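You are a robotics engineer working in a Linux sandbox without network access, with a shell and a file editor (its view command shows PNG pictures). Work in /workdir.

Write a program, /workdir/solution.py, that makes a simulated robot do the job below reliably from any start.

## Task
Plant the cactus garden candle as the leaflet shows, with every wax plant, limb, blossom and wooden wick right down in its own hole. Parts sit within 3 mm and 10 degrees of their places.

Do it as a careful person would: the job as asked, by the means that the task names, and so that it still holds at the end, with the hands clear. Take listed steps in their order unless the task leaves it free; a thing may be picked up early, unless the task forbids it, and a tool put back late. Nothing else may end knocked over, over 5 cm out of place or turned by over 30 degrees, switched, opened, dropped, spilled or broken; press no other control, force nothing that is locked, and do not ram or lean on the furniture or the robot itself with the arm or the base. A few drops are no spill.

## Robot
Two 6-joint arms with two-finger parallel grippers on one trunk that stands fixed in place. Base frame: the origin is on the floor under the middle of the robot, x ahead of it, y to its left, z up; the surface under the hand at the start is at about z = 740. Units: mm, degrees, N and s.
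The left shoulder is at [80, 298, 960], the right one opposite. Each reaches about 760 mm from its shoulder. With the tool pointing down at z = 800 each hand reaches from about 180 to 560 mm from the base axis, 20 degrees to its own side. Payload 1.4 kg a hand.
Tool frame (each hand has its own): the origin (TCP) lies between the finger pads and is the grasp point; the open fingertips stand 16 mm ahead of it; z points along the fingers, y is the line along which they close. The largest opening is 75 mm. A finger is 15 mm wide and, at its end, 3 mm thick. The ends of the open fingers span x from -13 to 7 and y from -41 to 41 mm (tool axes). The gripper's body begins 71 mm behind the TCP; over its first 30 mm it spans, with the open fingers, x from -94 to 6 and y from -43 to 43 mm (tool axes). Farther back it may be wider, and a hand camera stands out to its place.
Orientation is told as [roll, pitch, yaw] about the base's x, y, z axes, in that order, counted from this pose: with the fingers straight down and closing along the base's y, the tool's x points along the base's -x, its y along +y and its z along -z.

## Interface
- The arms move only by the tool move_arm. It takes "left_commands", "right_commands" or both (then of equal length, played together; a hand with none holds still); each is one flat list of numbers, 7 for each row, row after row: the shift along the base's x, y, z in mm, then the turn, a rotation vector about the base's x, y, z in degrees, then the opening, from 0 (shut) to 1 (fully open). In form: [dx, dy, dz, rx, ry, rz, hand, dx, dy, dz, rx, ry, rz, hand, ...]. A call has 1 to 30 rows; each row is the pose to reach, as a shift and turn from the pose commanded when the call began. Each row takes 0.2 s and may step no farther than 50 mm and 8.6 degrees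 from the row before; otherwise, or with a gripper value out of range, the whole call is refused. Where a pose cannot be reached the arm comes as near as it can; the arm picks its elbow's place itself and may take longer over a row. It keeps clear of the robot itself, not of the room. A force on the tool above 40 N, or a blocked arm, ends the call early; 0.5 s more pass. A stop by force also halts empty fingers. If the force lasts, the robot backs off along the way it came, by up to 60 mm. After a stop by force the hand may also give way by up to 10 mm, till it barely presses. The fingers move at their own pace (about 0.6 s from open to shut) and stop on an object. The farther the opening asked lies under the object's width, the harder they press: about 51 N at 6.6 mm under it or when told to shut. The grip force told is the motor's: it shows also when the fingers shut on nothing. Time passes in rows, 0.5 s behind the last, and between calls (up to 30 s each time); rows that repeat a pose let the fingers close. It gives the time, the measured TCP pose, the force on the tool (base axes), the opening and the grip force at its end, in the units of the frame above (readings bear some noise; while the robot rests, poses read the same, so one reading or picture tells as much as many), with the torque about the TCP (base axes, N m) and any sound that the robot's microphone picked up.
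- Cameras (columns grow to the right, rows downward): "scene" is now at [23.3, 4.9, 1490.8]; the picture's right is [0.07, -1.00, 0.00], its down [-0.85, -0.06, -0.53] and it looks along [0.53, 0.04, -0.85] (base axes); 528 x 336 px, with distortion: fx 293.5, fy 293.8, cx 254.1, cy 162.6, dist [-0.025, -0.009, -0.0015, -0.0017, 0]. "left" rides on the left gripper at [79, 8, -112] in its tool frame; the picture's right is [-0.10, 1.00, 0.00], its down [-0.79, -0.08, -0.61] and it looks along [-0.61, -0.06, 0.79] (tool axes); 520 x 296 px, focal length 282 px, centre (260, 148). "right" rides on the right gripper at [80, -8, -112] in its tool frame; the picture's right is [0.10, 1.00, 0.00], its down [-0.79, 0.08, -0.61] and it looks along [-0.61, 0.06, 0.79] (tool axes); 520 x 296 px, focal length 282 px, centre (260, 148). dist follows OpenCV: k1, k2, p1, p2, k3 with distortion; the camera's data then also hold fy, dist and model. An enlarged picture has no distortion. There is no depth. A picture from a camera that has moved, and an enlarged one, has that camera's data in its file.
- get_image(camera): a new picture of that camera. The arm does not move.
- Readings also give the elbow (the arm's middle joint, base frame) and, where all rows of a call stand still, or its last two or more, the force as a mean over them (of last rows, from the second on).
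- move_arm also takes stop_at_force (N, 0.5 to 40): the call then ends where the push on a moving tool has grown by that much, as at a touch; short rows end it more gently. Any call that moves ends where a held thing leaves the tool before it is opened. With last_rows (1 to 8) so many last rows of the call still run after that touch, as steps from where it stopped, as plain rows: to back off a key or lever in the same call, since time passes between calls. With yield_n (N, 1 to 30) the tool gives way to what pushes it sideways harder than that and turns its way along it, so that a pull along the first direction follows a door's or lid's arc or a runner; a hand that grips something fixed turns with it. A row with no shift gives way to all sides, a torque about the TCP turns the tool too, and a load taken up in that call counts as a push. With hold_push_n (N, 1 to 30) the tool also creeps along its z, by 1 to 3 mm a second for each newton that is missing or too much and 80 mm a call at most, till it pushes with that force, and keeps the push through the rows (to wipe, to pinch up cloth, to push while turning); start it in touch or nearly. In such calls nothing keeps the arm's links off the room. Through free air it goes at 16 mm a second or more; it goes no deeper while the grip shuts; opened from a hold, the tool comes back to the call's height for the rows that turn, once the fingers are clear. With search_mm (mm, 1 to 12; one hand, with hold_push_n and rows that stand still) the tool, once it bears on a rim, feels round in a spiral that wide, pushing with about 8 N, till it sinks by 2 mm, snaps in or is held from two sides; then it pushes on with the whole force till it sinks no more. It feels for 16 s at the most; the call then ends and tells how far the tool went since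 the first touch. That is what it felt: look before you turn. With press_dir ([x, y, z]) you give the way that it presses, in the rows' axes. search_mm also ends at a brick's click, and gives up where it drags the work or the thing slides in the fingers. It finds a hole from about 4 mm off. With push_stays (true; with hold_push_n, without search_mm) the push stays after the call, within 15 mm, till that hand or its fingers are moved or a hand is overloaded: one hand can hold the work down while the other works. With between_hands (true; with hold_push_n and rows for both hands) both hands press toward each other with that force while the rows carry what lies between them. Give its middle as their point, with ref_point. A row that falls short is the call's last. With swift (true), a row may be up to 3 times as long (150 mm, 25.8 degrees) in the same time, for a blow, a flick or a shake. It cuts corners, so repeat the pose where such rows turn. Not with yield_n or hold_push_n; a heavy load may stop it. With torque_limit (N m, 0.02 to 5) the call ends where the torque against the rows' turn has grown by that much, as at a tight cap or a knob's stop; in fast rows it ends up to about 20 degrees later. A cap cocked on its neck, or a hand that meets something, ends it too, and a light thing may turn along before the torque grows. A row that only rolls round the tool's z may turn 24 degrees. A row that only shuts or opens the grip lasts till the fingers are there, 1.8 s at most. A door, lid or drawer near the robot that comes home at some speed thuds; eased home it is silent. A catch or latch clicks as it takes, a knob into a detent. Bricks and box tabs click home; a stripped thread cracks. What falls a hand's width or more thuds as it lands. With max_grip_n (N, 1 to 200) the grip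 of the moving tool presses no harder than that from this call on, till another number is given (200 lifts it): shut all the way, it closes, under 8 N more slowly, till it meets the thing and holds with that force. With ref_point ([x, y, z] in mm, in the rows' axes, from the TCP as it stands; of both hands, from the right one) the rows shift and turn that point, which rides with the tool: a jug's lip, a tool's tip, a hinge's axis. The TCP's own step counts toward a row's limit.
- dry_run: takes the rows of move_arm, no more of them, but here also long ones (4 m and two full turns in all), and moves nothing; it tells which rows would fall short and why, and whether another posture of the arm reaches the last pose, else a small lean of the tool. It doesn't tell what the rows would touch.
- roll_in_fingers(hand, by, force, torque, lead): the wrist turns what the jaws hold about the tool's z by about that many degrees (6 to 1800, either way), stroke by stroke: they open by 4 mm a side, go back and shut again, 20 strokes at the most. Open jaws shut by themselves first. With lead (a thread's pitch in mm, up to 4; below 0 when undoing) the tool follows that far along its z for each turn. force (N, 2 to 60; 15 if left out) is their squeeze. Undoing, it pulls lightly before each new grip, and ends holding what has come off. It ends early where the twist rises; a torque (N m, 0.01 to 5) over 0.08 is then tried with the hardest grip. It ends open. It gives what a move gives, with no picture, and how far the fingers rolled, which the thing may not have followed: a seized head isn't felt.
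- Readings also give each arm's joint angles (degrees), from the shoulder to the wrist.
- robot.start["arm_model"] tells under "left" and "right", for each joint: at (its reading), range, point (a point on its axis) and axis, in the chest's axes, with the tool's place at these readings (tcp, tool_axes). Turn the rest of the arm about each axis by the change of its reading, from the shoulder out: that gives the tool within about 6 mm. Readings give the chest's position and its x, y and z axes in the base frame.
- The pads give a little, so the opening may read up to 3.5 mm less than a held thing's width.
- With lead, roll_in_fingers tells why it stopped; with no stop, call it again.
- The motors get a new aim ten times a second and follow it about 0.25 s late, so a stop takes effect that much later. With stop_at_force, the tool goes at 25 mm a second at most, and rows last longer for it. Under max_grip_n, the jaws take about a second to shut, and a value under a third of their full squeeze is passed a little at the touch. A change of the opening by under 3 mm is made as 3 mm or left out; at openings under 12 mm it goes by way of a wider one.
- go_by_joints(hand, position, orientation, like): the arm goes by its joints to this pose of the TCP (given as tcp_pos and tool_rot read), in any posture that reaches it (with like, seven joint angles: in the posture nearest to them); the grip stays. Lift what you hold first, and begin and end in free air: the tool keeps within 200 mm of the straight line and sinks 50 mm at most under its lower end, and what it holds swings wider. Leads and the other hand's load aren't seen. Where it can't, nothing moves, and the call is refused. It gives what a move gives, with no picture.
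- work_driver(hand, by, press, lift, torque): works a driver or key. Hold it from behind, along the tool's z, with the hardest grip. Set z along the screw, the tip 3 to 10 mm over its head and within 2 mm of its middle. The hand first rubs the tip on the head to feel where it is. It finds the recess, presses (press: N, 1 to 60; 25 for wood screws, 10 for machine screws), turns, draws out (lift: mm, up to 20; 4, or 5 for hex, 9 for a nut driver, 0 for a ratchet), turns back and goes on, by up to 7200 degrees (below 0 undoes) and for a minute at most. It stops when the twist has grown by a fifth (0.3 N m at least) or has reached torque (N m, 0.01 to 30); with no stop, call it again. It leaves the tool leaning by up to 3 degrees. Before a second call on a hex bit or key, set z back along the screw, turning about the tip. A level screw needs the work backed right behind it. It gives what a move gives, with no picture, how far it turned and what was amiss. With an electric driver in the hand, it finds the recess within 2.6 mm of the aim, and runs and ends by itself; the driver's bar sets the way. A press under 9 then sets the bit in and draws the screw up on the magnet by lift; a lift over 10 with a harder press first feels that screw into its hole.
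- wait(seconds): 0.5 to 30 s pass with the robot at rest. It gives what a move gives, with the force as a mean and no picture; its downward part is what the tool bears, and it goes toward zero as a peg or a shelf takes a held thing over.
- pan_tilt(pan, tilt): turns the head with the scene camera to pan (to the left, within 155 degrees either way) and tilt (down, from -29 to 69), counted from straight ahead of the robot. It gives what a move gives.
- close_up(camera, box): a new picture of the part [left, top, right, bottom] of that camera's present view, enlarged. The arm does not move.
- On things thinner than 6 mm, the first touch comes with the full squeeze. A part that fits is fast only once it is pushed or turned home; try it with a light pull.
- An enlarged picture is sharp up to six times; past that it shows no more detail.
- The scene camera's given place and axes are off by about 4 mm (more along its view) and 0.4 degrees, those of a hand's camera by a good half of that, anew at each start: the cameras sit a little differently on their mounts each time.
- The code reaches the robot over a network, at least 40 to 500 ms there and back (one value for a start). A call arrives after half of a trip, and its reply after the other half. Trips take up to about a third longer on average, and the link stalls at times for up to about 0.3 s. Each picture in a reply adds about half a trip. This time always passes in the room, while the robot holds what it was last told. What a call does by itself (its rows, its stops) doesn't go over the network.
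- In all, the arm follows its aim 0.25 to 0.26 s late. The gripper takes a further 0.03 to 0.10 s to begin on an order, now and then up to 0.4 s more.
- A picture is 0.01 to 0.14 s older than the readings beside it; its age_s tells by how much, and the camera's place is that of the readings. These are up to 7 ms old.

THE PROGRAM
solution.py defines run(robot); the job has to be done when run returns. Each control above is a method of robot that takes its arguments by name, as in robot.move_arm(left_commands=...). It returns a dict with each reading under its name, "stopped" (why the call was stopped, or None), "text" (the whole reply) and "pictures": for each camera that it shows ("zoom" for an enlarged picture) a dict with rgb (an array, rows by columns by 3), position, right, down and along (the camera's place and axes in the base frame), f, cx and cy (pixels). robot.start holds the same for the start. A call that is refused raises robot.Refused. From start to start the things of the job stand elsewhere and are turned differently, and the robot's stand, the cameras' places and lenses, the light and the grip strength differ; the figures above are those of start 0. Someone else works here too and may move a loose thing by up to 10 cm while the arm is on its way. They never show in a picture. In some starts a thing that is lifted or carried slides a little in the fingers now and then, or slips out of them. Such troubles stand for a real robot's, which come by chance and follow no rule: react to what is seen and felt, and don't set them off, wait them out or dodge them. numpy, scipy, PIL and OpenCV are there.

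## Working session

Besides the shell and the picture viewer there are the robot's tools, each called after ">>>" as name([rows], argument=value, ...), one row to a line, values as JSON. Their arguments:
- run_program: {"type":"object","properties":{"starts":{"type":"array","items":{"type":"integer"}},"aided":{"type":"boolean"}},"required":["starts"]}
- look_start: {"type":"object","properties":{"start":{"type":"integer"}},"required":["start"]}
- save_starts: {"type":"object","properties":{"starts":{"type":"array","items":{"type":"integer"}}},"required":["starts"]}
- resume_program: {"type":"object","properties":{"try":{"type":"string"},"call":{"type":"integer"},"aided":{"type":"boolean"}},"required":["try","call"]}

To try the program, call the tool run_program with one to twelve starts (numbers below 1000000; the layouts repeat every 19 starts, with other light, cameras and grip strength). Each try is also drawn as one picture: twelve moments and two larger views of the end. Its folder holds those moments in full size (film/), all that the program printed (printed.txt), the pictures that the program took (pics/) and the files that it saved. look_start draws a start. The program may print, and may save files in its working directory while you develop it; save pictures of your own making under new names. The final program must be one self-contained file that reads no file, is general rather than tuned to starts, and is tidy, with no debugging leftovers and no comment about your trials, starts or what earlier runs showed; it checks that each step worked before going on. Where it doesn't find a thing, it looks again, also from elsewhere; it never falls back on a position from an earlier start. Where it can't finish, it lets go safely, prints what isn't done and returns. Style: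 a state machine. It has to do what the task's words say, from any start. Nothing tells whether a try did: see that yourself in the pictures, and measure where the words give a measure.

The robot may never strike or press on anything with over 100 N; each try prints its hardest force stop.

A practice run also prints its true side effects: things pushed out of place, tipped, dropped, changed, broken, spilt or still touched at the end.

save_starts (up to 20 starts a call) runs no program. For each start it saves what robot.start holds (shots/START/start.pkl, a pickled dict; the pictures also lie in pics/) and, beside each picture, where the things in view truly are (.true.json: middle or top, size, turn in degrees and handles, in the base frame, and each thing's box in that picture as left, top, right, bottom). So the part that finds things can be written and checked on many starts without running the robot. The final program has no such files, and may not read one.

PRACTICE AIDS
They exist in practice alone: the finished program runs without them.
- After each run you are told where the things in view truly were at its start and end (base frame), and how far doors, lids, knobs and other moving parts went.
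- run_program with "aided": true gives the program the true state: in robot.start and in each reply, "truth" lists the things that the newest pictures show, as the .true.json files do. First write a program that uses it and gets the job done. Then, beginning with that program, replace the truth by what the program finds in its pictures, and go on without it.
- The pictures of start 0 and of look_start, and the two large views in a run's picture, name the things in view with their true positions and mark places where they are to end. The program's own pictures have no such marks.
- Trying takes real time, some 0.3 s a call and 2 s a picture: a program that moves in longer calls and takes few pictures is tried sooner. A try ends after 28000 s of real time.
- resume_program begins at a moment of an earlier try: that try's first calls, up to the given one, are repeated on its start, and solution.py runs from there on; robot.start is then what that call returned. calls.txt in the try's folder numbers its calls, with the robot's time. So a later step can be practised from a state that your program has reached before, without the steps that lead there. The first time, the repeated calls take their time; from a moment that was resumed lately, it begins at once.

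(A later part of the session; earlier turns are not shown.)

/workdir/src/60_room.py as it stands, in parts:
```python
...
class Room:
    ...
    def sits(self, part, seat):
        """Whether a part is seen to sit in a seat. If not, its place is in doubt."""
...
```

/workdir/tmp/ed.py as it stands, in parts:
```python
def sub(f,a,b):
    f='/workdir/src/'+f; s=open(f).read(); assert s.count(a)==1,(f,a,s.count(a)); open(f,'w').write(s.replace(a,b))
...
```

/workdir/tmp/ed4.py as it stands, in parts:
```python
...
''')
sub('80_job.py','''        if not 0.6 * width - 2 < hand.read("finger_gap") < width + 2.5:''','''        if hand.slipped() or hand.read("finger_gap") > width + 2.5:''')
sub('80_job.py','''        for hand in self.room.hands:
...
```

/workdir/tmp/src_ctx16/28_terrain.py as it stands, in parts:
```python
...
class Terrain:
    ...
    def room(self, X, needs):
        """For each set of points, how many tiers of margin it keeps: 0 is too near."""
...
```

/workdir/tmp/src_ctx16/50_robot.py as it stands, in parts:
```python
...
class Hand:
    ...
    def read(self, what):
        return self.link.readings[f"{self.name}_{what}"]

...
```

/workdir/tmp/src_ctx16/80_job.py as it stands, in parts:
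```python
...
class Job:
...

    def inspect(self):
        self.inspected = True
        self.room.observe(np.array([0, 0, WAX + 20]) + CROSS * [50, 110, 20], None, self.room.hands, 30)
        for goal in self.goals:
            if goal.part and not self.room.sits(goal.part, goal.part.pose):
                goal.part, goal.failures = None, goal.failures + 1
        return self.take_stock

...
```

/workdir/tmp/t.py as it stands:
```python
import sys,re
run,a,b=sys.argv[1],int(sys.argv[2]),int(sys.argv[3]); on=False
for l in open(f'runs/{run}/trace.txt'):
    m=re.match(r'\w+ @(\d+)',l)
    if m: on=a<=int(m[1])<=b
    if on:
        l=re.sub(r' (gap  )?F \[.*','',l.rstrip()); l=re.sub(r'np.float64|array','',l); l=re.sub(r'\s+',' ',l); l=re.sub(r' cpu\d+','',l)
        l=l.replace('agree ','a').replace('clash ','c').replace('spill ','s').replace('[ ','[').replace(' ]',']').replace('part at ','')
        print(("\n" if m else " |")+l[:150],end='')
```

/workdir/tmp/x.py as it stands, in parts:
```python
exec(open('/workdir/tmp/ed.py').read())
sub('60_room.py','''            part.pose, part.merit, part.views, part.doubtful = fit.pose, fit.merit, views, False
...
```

```bash
cd /workdir; cat > tmp/ed1.py <<'EOF'
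exec(open('/workdir/tmp/ed.py').read())
sub('80_job.py','''    def inspect(self):
        self.inspected = True
''','''    def inspect(self):
        """Looks at all that is planted once more; a part that sits right speaks for the one that carries it."""
        self.inspected, carriers = True, [goal.carrier for goal in self.goals if goal.part]
''')
sub('80_job.py','''            if goal.part and not self.room.sits(goal.part, goal.part.pose):
''','''            if goal.part and goal not in carriers and not self.room.sits(goal.part, goal.part.pose):
''')
EOF
python tmp/ed1.py; sed -i 's/l\[:150\]/l[:130]/' tmp/t.py; python tmp/t.py 066_start133 1183 1260 | cut -c1-900; echo; echo;  python tmp/t.py 066_start129 1240 1430 | cut -c1-700
```

```text
choose @1183 t1604
pick @1183 t1604 lime small pad left cost 2.7 lean 40 w 24 at [-55. 200. 763.] tilt 0 | l creep [-1.1 -0.7 2.1] | refit#99 lime small pad True a0.77 c0.00 s0.00 moved [-0. -0.2 -0.] [0.1 0.2 -0.2] l(2.0)[-0.6 -0.3] | l creep [-0.6 1. -0.1] | closed left 21.1 17.7 | press -1 1 [-2.1 0.2 2.3] | press -2 2 [-2.7 -0.5 4.2] | press -3 3 [-4. -3. 6.3] | press 0 0 [-2.6 -3. 4.4] | withdraw False 4 | TROUBLE it sticks
recover @1198 t1648
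take_stock @1199 t1650 | holes 12.0 shift 0.1 | identify lime [-57. 196. 780.] [('lime small pad', ([-55.4, 200.3, 763.]), ([0.02, -0.02, 1.]), (1.03))]
choose @1214 t1664
pick @1214 t1664 lime small pad left cost 3.3 lean 32 w 24 at [-55. 200. 763.] tilt 1 | l creep [-1.5 0.8 1.9] | refit#100 lime small pad True a0.70 c0.01 s0.00 moved [-0.3 0.1 -0.3] [-0.6 -0. 0.3] l(0.4)[0. -0.3] r(0.5)[-0.1 -0.1] s(1.0)[-0. | l creep [-0.2 -0.2 -0.4] | closed left 21.8 20.1 | withdraw True 29
check_hold @1226 t1686 | closed left 21.8 20.2 | refit#101 lime small pad True a0.33 c0.00 s0.00 moved [0.3 -0.4 -0.2] [0. 0.3 0.2] l(1.0)[0.4 0.7] r(0.5)[0.2 -0.]
plan_on @1229 t1686
line_up @1229 t1686 cost 0.3 lean 33 to [30. -82. 836.] | l creep [-0.8 -1.1 4.1] | refit#102 lime large pad True a0.90 c0.00 s0.00 moved [-0.1 0. -0.2] [-0.3 1. 2.2] l(2.0)[-0.2 3.] r(0.6)[1. -0.3] s(1.0)[0.2 0.4 | refit#103 lime large pad True a0.85 c0.00 s0.00 moved [-0. 0. -0.1] [0.1 0.1 -0.1] l(0.4)[0. -0.] r(0.4)[0.1 -0.1] s(0.4)[-0. -0. | refit#104 lime small pad True a0.31 c0.00 s0.00 moved [-0.2 0.1 1.] [-0. -1.4 0.4] l(0.3)[-0. -0.2] r(0.3)[-0.2 0.2] s(0.3)[-0. 0
insert @1245 t1709 | l creep [0.6 0.2 1.6] | press 1.5 0 [-3.6 1.8 0.6] | press 1.5 0 [1.7 -1.2 -0.3] | press 0.5 0 [2.6 -3. 0.4] | refit#105 lime small pad False a0.03 c0.00 s0.00 moved [-0.1 -0.7 -0.4] [0.1 0.5 -0.1] l(1.0)[-0.3 -0.3] r(0.3)[0. -0.] s(1.0)[0. | refit#106 lime small pad False a0.03 c0.00 s0.00 moved [0.1 -0.8 -0.3] [0.1 0.1 0.] l(1.0)[-0.4 -0.3] r(0.3)[-0. -0.] s(1.0)[0. 0 | withdraw True 21 | TROUBLE it has not gone into its hole
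recover @1259 t1726
check_hold @1260 t1728 | closed left 20.4 16.3 | refit#107 lime small pad True a0.23 c0.00 s0.02 moved [-0.3 3.4 -1.2] [2.3 -0.7 -0.1] l(1.0)[0.6 0.4] r(0.3)[0.1 0.] s(1.0)[-0.7 



check_hold @1251 t1760 | closed right 21.8 16.2 | refit#105 lime small pad True a0.34 c0.00 s0.00 moved [2.7 -0.6 1.9] [-0. -3.8 -1.] r(0.4)[0. 0.3] s(1.0)[0.3 0.1] | refit#106 lime small pad True a0.55 c0.00 s0.00 moved [-0. -0. 0.] [-0. -0. -0.] l(0.4)[0. -0.1] r(0.4)[0.1 -0.1] s(1.0)[0.5 -0.7 |SHOWTEST lime small pad [0. 73. 0.] True off 1.7 mm 3 deg | closed right 21.8 16.3 | refit#107 lime small pad True a0.55 c0.00 s0.00 moved [0.7 -0.8 0.7] [0.8 0.9 0.2] l(0.4)[-0.1 0.7] r(0.4)[-0.7 -0.2] s(1.0)[-0.4
plan_on @1268 t1768
line_up @1268 t1768 cost 0.1 lean 24 to [30. -106. 836.] | r creep [1. -1.7 5.6] | refit#108 lime large pad True a0.63 c0.00 s0.01 moved [-0. 0. -0.] [0.5 -0. -0.3] l(2.0)[0.2 0.5] r(2.0)[1.9 0.1] s(1.0)[-0. 0.3] | refit#109 lime large pad True a0.68 c0.00 s0.00 moved [0. 0.1 -0.] [0.3 0.1 -0.9] l(0.5)[-0. -0.] r(0.5)[0. -0.1] s(0.6)[-0.2 -0. | refit#110 lime small pad True a0.23 c0.00 s0.00 moved [-2.4 -3.1 1.4] [-1.7 0.1 -0.6] l(0.3)[-0.1 -0.] r(0.3)[-0.1 0.1] s(0.4)[0.
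insert @1280 t1784 | r creep [0.2 0.9 1.8] | r creep [1.5 0. 0.6] | r creep [-1.2 0.5 -2.4] | press 1.5 0 [0.1 -0.4 6.4] | press 0.8 2.5 [0.6 0.9 7.] | press 0.8 4 [0. 0.8 6.3] | press 1.0 5.5 [0.5 0.8 6.4] | press 1.5 0 [2. 0.3 6.] | press 1.5 0 [1.9 0.8 6.] | press 1.5 2 [3.4 1.5 6.2] | press 0.5 0 [1.5 1.6 6.4] | withdraw True 31 | TROUBLE it has not gone into its hole
recover @1294 t1835
check_hold @1295 t1837 | closed right 19.9 16.4 | refit#111 lime small pad True FAR a0.26 c0.00 s0.03 moved [0. -1.4 -0.8] [-7.8 -5.2 -2.9] l(0.3)[0.1 -0.] r(1.0)[-0.7 -0.6] s(1.0
plan_on @1299 t1837
line_up @1299 t1837 cost 7.5 lean 29 to [-55. 200. 763.] | r creep [1.6 0.8 4.] | refit#112 lime small pad True a0.28 c0.00 s0.02 moved [0.8 0.7 -1.7] [-1.8 6.3 2.6] l(0.4)[-0.2 0.9] r(0.4)[0.2 0.4] s(0.4)[0. 0.
insert @1315 t1861 | r creep [-0.2 -0.3 -2.2] | press 1.5 0 [1.2 -0.6 4.8] | press 1.5 0 [0.9 -0.3 1.9] | press 1.5 0 [1. -0.6 1.7] | press 1.5 2 [0.5 -0. 1.8] | press 2.5 3 [0.4 -0.5 1.4] | press 0.5 0 [0.7 -0.5 2.1] | refit#113 lime small pad True a0.06 c0.00 s0.00 moved [1. 0.5 -2.4] [0.1 2.2 1.4] l(0.3)[0.2 -0.1] r(0.4)[0.2 -0.2] s(1.0)[0.7 0.
release @1327 t1888 | refit#114 lime small pad True a0.79 c0.00 s0.00 moved [-0.1 -0.2 0.1] [-0.3 0.4 2.2] l(0.3)[0.2 0.2] r(0.4)[-0.1 -0.3] s(1.0)[-0.
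take_stock @1333 t1893 | holes 12.0 shift 0.2
choose @1341 t1905
pick @1341 t1905 lime small pad right cost 3.3 lean 40 w 24 at [-55. 200. 763.] tilt 0 | r creep [-2.4 -1.6 -1.1] | refit#115 lime small pad True a0.72 c0.02 s0.00 moved [0.4 -0.1 0.] [0.3 -0.1 0.2] r(2.0)[-0.7 0.9] | r creep [-0.3 -0.8 -1.9] | r creep [1.2 0.6 1.6] | r creep [0.1 -0.4 -1.4] | closed right 21.1 15.5 | press -1 1 [-3.3 1.3 2.] | press -2 2 [-3.1 1.2 3.5] | press -3 3 [-2.8 1.9 5.5] | press 0 0 [-0.9 2. 5.] | withdraw False 5 | TROUBLE it sticks
recover @1358 t1958
take_stock @1359 t1959 | holes 12.0 shift 0.2 | identify lime [-54. 204. 783.] [('lime small pad', ([-55.1, 199.9, 762.9]), ([0.01, 0.01, 1.]), (0.85))]
choose @1374 t1976
pick @1374 t1976 lime small pad right cost 3.4 lean 32 w 24 at [-55. 200. 763.] tilt 1 | r creep [-1.1 -0.8 0.3] | refit#116 lime small pad True a0.64 c0.00 s0.00 moved [-0.5 0.1 -0.3] [-0.1 0.8 0.1] l(0.5)[0.1 0.1] r(0.4)[-0. -0.2] s(1.0)[0.3  | r creep [-2.1 -0.3 -2.2] | r creep [1.2 -0.1 1.1] | r creep [0.7 0.3 0.8] | closed right 22.2 15.9 | withdraw True 34
check_hold @1388 t2005 | closed right 21.8 16.1 | refit#117 lime small pad True a0.38 c0.00 s0.00 moved [3.1 -1. -0.9] [0.1 -5.3 -1.7] l(0.4)[0.4 -0.5] r(0.4)[-0.7 0.6] s(1.0)[-1.
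plan_on @1395 t2005
line_up @1395 t2005 cost 0.1 lean 29 to [30. -107. 836.] | r creep [0.2 1.6 4.3] | refit#118 lime large pad True a0.65 c0.00 s0.00 moved [0. 0. -0.] [-0. -0.1 0.8] l(2.0)[0.7 0.9] r(2.0)[1.3 0.5] s(1.0)[-0.3 0.4] | refit#119 lime large pad True a0.69 c0.00 s0.00 moved [0. 0. -0.1] [0. -0. -0.1] l(0.5)[0. 0.] r(0.4)[-0. -0.] s(0.6)[-0.1 0.] l( | refit#120 lime small pad True a0.39 c0.00 s0.01 moved [-1.8 0.1 3.5] [1.1 1.1 -1.] l(0.3)[0.2 0.] r(0.3)[0.1 -0.1] s(0.4)[-0. 0.1
insert @1409 t2018 | r creep [0.8 -0.1 2.3] | press 1.5 0 [-3.2 -1. 3.3] | press 1.5 0 [3. 0. 2.9] | press 1.5 0 [2.6 0.4 2.7] | press 1.5 2 [3.1 4.3 3.4] | press 0.5 0 [-0.2 4.1 4.4] | refit#121 lime small pad True a0.09 c0.00 s0.00 moved [0.3 -0.2 -0.5] [0.1 -0.9 -0.2] l(0.3)[0. 0.] r(1.0)[-0.8 -0.5] s(1.0)[-0.7 | withdraw True 38 | TROUBLE it has not gone into its hole
recover @1422 t2050
check_hold @1423 t2051 | closed right 19.9 16.5 | refit#122 lime small pad True FAR a0.44 c0.00 s0.01 moved [1. -1.7 -1.3] [-13. 1.9 -5.1] l(0.3)[0. -0.] r(1.0)[-0.4 0.2] s(1.0)[-
plan_on @1429 t2051
line_up @1429 t2051 cost 0.1 lean 38 to [30. -107. 836.] | r creep [1.1 0.3 3.5] | refit#123 lime large pad True a0.65 c0.00 s0.00 moved [0.2 0.2 -0.1] [-0.1 0.4 0.4] l(0.3)[-0. -0.2] r(2.0)[1.1 0.6] s(1.0)[-0.4  | refit#124 lime large pad True a0.69 c0.00 s0.00 moved [0.1 0.1 -0.1] [0.2 -0.2 -0.1] l(0.3)[-0.1 -0.1] r(0.4)[-0. 0.] s(0.6)[-0.1 | refit#125 lime small pad True a0.32 c0.00 s0.01 moved [0.5 0.3 0.7] [0.2 -0.4 -0.3] l(0.3)[0. -0.1] r(0.3)[0.1 -0.1] s(0.4)[0.2 0
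```

```bash
cd /workdir && ls && cat build.sh && cat tmp/e0.py && wc -l src/* && ls runs | tail -12
```

```text
build.sh
mont.py
old
pics
runs
shots
show.py
solution.py
src
start0
tmp
cd /workdir; cat src/[0-9]*.py "$@" > solution.py
def STOP(job,name): return job.troubles>30
    21 src/00_head.py
   122 src/10_kin.py
    21 src/20_board.py
   112 src/25_shapes.py
    36 src/26_gripper.py
   141 src/28_terrain.py
   229 src/30_view.py
   426 src/35_fit.py
   423 src/50_robot.py
   401 src/60_room.py
    99 src/65_grasps.py
   263 src/70_plan.py
    45 src/75_goals.py
   317 src/80_job.py
    45 src/dev1.py
    33 src/dev2.py
    51 src/dev3.py
   124 src/dev4.py
    36 src/dev5.py
     5 src/head.py
   119 src/kin.py
  3069 total
067_start2
067_start4
067_start5
067_start8
068_start127
068_start136
068_start137
068_start138
068_start139
068_start140
068_start141
068_start142
```

```bash
cd /workdir && sh build.sh src/dev3.py src/dev4.py tmp/e0.py && python -c "import ast;ast.parse(open('solution.py').read())" && cat tmp/resume.txt 2>/dev/null; cat src/dev3.py | head -60; cp -r src tmp/src_ctx17
```

```text
/workdir/runs/046_start97/cp/1202.pkl


import pickle, os, time
np.set_printoptions(precision=2,suppress=True,linewidth=190)
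START=int(os.getcwd().split('start')[-1]) if 'start' in os.getcwd() else -1
CENTRES=[(563,80),(613,-70),(513,80),(613,-20),(513,-70),(563,80),(613,80),(513,30),(563,-20),(513,-20),(613,-20),(613,-20),(513,-120),(563,-20),(613,-20),(563,-120),(563,30),(513,-70),(563,-20)]
C0=np.array([*CENTRES[START%19],0.])
LOG=[]
def pack(v):
    d={k:x for k,x in v.__dict__.items() if k not in('chroma','robot','nearest','plain')}
    if hasattr(v,'robot'): d['robot_poses']=np.array([p for s,p in v.robot])
    return d
def keep(tag,v,**k): LOG.append(dict(tag=tag,v=pack(v) if v is not None else None,**k)); return v
def save(): pickle.dump(LOG,open('log.pkl','wb'))
def tool(p,az=0,lean=0,roll=0): return frame(tool_turn(az,lean,roll),p)
def setup(robot):
    room=Room(robot); t=time.process_time()
    for h in room.hands: h.travel([PARKING[h.name]])
    room.find_board()
    for h in room.hands:
        m=h.mount.copy(); room.calibrate(h); room.go(h,PARKING[h.name])
        pass
    return room
KIND={'large barrel cactus':('large barrel','green'),'small barrel cactus':('small barrel','teal'),'tall cactus trunk':('trunk','green'),'large cactus pad':('large pad','lime'),'small cactus pad':('small pad','lime'),'wooden wick':('wick','brown'),'cactus arm':('arm','green'),
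 'purple rosette':('leafy rosette','purple'),'white rosette':('pale rosette','white'),'green rosette':('plump rosette','green'),'blue rosette':('plump rosette','blue'),'red rosette':('rose','red'),'pink blossom':('blossom','pink'),'yellow blossom':('blossom','yellow'),'orange blossom':('blossom','orange')}
import glob
def start_truth():
    truth=pickle.load(open(glob.glob(f'/workdir/runs/00[89]_start{START%19}/log.pkl')[0],'rb'))[-1]['truth']
    return [t for t in truth if t['name']!='wooden wick']+[dict(name='wooden wick',centre=C0+(-150,y,769),size=[12,2,34],tilt=0,yaw=-90,foot_top_z=[752,786]) for y in (-275,-350)]
def box_centre(p):
    c=np.vstack([s.corners for s in SOLIDS[p.kind]]); return apply(p.pose,(c.min(0)+c.max(0))/2)
def compare(room,truth,loud=False):
    for t in truth:
        if t['name'] not in KIND: continue
        P=[p for p in room.parts if (p.kind,p.colour)==KIND[t['name']] and p.pose is not None]
        X=np.array(t['centre'])-C0
        if not P: print('MISSING',t['name'],X); continue
        p=min(P,key=lambda p:np.linalg.norm(box_centre(p)-X)); d=box_centre(p)-X; tilt=np.degrees(np.arccos(np.clip(p.pose[2,2],-1,1)))
        if loud or np.abs(d).max()>2 or abs(tilt-t['tilt'])>5 or p.merit<0.55: print(t['name'],X,'d',d,'tilt',t['tilt'],'%.0f merit %.2f'%(tilt,p.merit))
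def state(room):
    return dict(leaflet=room.leaflet[0][1],base=room.link.base,head=(room.head.calibration.errors,room.head.wide.given),parts=[(p.pose,p.merit) for p in room.parts],
        hands={h.name:dict(e=h.calibration.errors,doubt=h.calibration.doubt,mount=h.mount,given=h.given_mount,aim=h.aim) for h in room.hands})
REFUSED=[]
def accepts(self,rows):
    R=rows[::-(len(rows) // 30 + 1)][:30][::-1]
    try: text=self.link.call("dry_run", **self.commands(R))['text']
    except self.link.robot.Refused as e: text='fall short REFUSED '+str(e)
    if 'fall short' in text:
        REFUSED.append((self.name,self.aim,np.array(R),text)); pickle.dump(REFUSED,open('refused.pkl','wb'))
    return 'fall short' not in text
Hand.accepts=accepts
```

```bash
cd /workdir && cat src/80_job.py
```

```text
# How many troubles are put up with: in one hold of a part, over one goal, and in all.
MISSES, ATTEMPTS, PATIENCE = 7, 12, 80
# Pushes in newtons and sways in millimetres with which a peg finds its hole, and then goes down in it.
SEEKING = (1.5, 0), (0.8, 2.5), (0.8, 4), (1.0, 5.5)
SINKING = (1.5, 0), (1.5, 0), (1.5, 2), (2.5, 3)


def peg_length(part):
    return -SOLIDS[part.kind][0].corners[:, 2].min()


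class Job:
    """The state machine. Each state is a method that gives the next one.

    A part goes pick, check_hold, (show,) plan_on, (hand_over,) line_up, insert, release; set_down ends a hold
    that leads nowhere. take_stock and choose come between the parts, and recover follows on every Trouble.
    """

    def __init__(self, robot):
        self.room, self.goals = Room(robot), leaflet_goals()
        self.goal, self.part, self.way, self.grasp = None, None, None, None
        self.ready, self.inspected = False, False
        self.plans, self.misses, self.troubles = 0, 0, 0

    def run(self):
        state = self.get_ready
        while state and self.troubles < PATIENCE + 4:
            try:
                state = state()
            except (Trouble, self.room.link.robot.Refused, ValueError, cv2.error) as trouble:
                print(f"{self.part or 'Getting ready'}: {trouble}")
                self.troubles += 1 if self.ready else PATIENCE // 4
                state = self.recover
        for goal in self.goals:
            if not goal.part:
                print(f"Not done: the {goal.name} is not planted.")

    # -- states
    def get_ready(self):
        for hand in self.room.hands:
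            hand.grip(FULL_OPENING)
            hand.travel([PARKING[hand.name]])
        self.room.find_board()
        for hand in self.room.hands:
            self.room.calibrate(hand)
            self.room.go(hand, PARKING[hand.name])
        self.ready = True
        return self.take_stock

    def take_stock(self):
        self.room.park()
        self.room.audit()
        self.room.sockets = [(goal.name, goal.poses()[0][0]) for goal in self.goals if goal.carrier and goal.ready()]
        self.room.survey()
        for goal in self.goals:
            if goal.part and not goal.holds(goal.part.pose, 6, 20):
                goal.part = None
            if not goal.part:
                goal.part = next((part for part in self.candidates(goal) if goal.holds(part.pose, 2, 7)), None)
        return self.choose

    def choose(self):
        waiting = [goal for goal in self.goals if not goal.part and goal.ready() and goal.failures < ATTEMPTS]
        if self.troubles >= PATIENCE or self.inspected and not waiting:
            return self.finish
        if not waiting:
            return self.inspect
        self.goal = min(waiting, key=lambda goal: (goal.step, goal.failures // 3))
        for plan in (Planner.from_rest, Planner.rescue):
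            ways = [(plan(self.planner(part)), part) for part in self.candidates(self.goal)]
            self.way, self.part = min(ways, key=lambda entry: entry[0].cost, default=(Way(), None))
            if self.way.hand:
                return self.pick
        self.goal.failures += 3
        for part in self.candidates(self.goal):
            part.doubtful = True
        return self.take_stock

    def pick(self):
        self.plans, self.misses, self.inspected = 0, 0, False
        self.seize(self.way.hand, self.way.grasp, self.way.width)
        self.withdraw()
        return self.check_hold

    def check_hold(self):
        hand = self.holder()
        hand.grip(0)
        if hand.slipped():
            raise Trouble("it has slipped")
        for movers, shift, turn, least in (([], 1.2, 3, 0.04), ([hand.other], 2, 7, 0)):
            if self.refit_held(self.room.observe(self.part.points(), self.part, movers), shift, turn, least=least):
                return self.plan_on
        return self.show

    def show(self):
        hand = self.holder()
        self.room.go(hand, self.planner(self.part).showing(hand))
        views = self.room.observe(self.part.points(), self.part, [hand.other])
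        self.room.turn_to_suit(self.part, views, hand.pinch())
        if self.refit_held(views, 1.2, 3):
            return self.plan_on
        hand.carry()
        self.misses += 1
        raise Trouble("it is not seen in the fingers")

    def plan_on(self):
        hand, planner, self.way = self.holder(), self.planner(self.part), Way()
        self.plans += 1
        if self.plans < 8 and self.misses < 4:
            self.way = planner.from_hand(hand, self.grasp)
        if not self.way.hand:
            self.goal.failures += 1
            self.way = planner.to_stand(hand) if self.plans < 12 else Way()
        if not self.way.hand:
            return self.set_down
        return self.hand_over if self.way.target is None else self.line_up

    def hand_over(self):
        giver = self.holder()
        self.room.go(giver, self.way.meeting)
        self.seize(giver.other, self.way.next_grasp, self.way.next_width)
        self.let_go(giver)
        return self.check_hold

    def line_up(self):
        hand, planned = self.holder(), self.holder().hold
        self.room.go(hand, hand.solve(self.tool_over(LIFT))[0])
        hand.creep(self.tool_over(peg_length(self.part) + 9), 6 * UP, fresh=True)
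        views = []
        for _ in range(4):
            views += self.look_at_seat([hand.other], views)
            self.find_seat(views)
            if sum(view.hand is hand.other and view.slack < 1 for view in views) > 1:
                break
        if not self.refit_held(views, 1.8, 3, pegs=True):
            raise Trouble("it is not seen over its hole")
        if same_place(self.part.kind, hand.hold, planned, 6, 8):
            return self.insert
        self.withdraw()
        return self.plan_on

    def insert(self):
        hand, seat, peg = self.holder(), self.way.target, peg_length(self.part)
        for _ in range(3):
            if np.linalg.norm(hand.creep(self.tool_over(peg + 3), 6 * UP)[:2]) < 0.9:
                break
        hand.creep_on(self.tool_over(peg - 2))
        for force, sway in SEEKING[self.part.kind == "wick":]:
            hand.press(self.tool_over(np.clip(self.height(), peg - 2, peg)), seat[:3, 3], force, sway)
            if self.height() < peg - 3:
                break
        for force, sway in SINKING if self.height() < peg - 1.5 else ():
            hand.press(self.tool_over(max(self.height() - 4, 0)), seat[:3, 3], force, sway)
            if self.height() < 1.6 or np.linalg.norm(self.part.pose[:2, 3] - seat[:2, 3]) > 3.5:
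                break
        hand.press(self.tool_over(max(self.height(), 0)), seat[:3, 3], 0.5)
        seen = abs(self.height()) < 5.5 and any(self.refit_held(self.look_at_seat(movers), 1.2, 3)
                                                for movers in ([], [hand.other]))
        if abs(self.height()) > (5 if seen else 2.5) or not same_place(self.part.kind, self.part.pose, seat, 6, 15):
            self.withdraw()
            raise Trouble("it has not gone into its hole")
        return self.release

    def release(self):
        self.let_go(self.holder())
        if not self.room.sits(self.part, self.way.target):
            raise Trouble("it is not seen to sit in its hole")
        if self.goal.holds(self.part.pose, 3, 10):
            self.goal.part = self.part
            print(f"{self.part}: planted")
        else:
            self.goal.failures += 0.5
        return self.take_stock

    def set_down(self):
        hand = self.holder()
        self.way = self.planner(self.part).laying(hand)
        self.room.go(hand, hand.solve(self.tool_over(LIFT))[0])
        hand.creep(self.tool_over(6), 6 * UP, fresh=True)
        hand.creep_on(self.tool_over(-1))
        self.let_go(hand)
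        self.part.doubtful = True
        return self.take_stock

    def inspect(self):
        """Looks at all that is planted once more; a part that sits right speaks for the one that carries it."""
        self.inspected, carriers = True, [goal.carrier for goal in self.goals if goal.part]
        self.room.observe(np.array([0, 0, WAX + 20]) + CROSS * [50, 110, 20], None, self.room.hands, 30)
        for goal in self.goals:
            if goal.part and goal not in carriers and not self.room.sits(goal.part, goal.part.pose):
                goal.part, goal.failures = None, goal.failures + 1
        return self.take_stock

    def finish(self):
        self.room.park()

    def recover(self):
        if not self.ready:
            return self.get_ready if self.troubles < PATIENCE else None
        if self.goal:
            self.goal.failures += 1
        self.misses += 1
        self.room.link.call("wait", seconds=1.0)
        hand = self.holder()
        if hand and hand.slipped():
            self.misses = MISSES
            if hand.tool()[2, 3] < RIM + 15 or hand.read("finger_gap") < 1.2 and self.part.kind != "wick":
                self.part.pose = None
                self.let_go(hand)
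        for hand in sorted(self.room.hands, key=lambda hand: hand.part is not None):
            if hand.room(hand.joints()[None], self.room.terrain())[0] < 2:
                self.withdraw() if hand.part else self.let_go(hand)
        if not self.holder():
            return self.take_stock
        return self.check_hold if self.misses < MISSES and self.troubles < PATIENCE else self.set_down

    # -- what the states share
    def holder(self):
        return next((hand for hand in self.room.hands if hand.part), None)

    def candidates(self, goal):
        planted = [other.part for other in self.goals]
        return [part for part in self.room.lying() if str(part) == goal.name and part not in planted]

    def planner(self, part):
        return Planner(self.room, part, self.goal.poses(), int(self.goal.failures))

    def tool_over(self, height):
        return shifted(self.way.target, height * UP) @ inverse(self.holder().hold)

    def height(self):
        return self.part.pose[2, 3] - self.way.target[2, 3]

    def look_at_seat(self, movers, before=()):
        points = np.vstack([self.part.points(), apply(self.way.target, np.repeat(CROSS * [25, 25, 0], 4, axis=0))])
        peg = apply(self.part.pose, [(0, 0, -depth) for depth in (3, 5, 7, 9)])
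        mouth = apply(self.way.target, 4 * CROSS[[0, 1, 3, 4]] + UP)
        return self.room.observe(points, self.part, movers, 18, np.vstack([peg, mouth]), before)

    def find_seat(self, views):
        """Mends the views by the hole, or the views and the seat by the part that it is on."""
        X = self.way.target[:3, 3]
        if not self.goal.carrier or not self.goal.holds(self.way.target, 3, 10):
            for view in views:
                if view.slack > 0.7:
                    miss = find_hole(view, PEGS[self.part.kind], self.way.target, self.part.body())
                    if miss is not None:
                        view.mend(miss, 0.4)
        else:
            carrier = self.goal.carrier.part
            before = carrier.pose
            carrier.doubtful = not self.room.refit(carrier, views, 0.3, np.array([1, 1, 2]),
                                                   about=frame(p=before[:3, 3]), loose=False)
            if carrier.doubtful:
                self.misses += 1
                raise Trouble(f"the {carrier} is not seen")
            self.way.target = shifted(self.way.target, apply(carrier.pose @ inverse(before), X) - X)

    def refit_held(self, views, shift, turn, **options):
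        hand = self.holder()
        slack = min([view.slack for view in views if view.hand is hand], default=2.0)
        return self.room.refit(self.part, views, np.array([shift, slack + 0.5, shift]), np.array([0.4, 1, 0.4]) * turn,
                               4 + 0.8 * turn, hand.pinch(), **options)

    def seize(self, hand, grasp, width):
        """Closes a hand on the part, unless that is not seen where it was thought to be."""
        room, part, before = self.room, self.part, self.part.pose
        hand.grip(opened(width, TAKING))
        room.go(hand, hand.solve(backed(part.pose @ grasp, STANDOFF))[0])
        tool = part.pose @ grasp
        start = -10 * tool[:3, 2]
        hand.creep(backed(tool, STANDOFF - 10), start, fresh=True)
        views = room.observe(part.points(), part)
        found = self.refit_held(views, 1.2, 2.5) if hand.other.part else room.refit(part, views, np.array([1, 1, 0.5]), 1.5)
        if not found or not same_place(part.kind, part.pose, before, 7, 12):
            hand.glide(start)
            part.doubtful = not hand.other.part
            raise Trouble("it is not seen before the fingers")
        tool = frame(tool[:3, :3], (part.pose @ grasp)[:3, 3])
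        for _ in range(3):
            if np.linalg.norm(hand.creep(tool, start)) < 1.5:
                break
        force = SHARED_GRIP_FORCE if hand.other.part and part.kind in PETALLED else GRIP_FORCE
        if hand.other.part:
            hand.other.grip(0, force=force)
        hand.grip(0, force=force)
        hand.width = width
        if hand.slipped() or hand.read("finger_gap") > width + 2.5:
            self.let_go(hand)
            part.doubtful = not hand.other.part
            raise Trouble("the fingers have not closed on it")
        self.grasp = inverse(part.pose) @ tool
        hand.part, hand.hold = part, inverse(self.grasp)
        hand.carry()

    def withdraw(self):
        if not self.holder().withdraw(self.room.terrain()):
            self.let_go(self.holder())
            self.part.doubtful = True
            raise Trouble("it sticks")

    def let_go(self, hand):
        """Opens a hand as far as there is room, also among the part's own branches, and draws it back along its fingers."""
        openings = np.maximum(opened(hand.width, np.array([LEAVING, 5.5, 8, 11, 15])), hand.opening)
        clear = hand.room(np.array([hand.joints()] * len(openings)), self.room.terrain(), 0, openings) > 0
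        openings = openings[max(np.argmin(np.append(clear, False)) - 1, 0)::-1]
        body = hand.part.body() if hand.part and hand.part.pose is not None else []
        tiers = room_from(apply(hand.tool(), gripper_points(hand.name, openings)[0]), 0, body)
        hand.part = None
        hand.grip(openings[tiers.argmax()])
        hand.glide(-STANDOFF * hand.tool()[:3, 2])


def run(robot):
    Job(robot).run()
```

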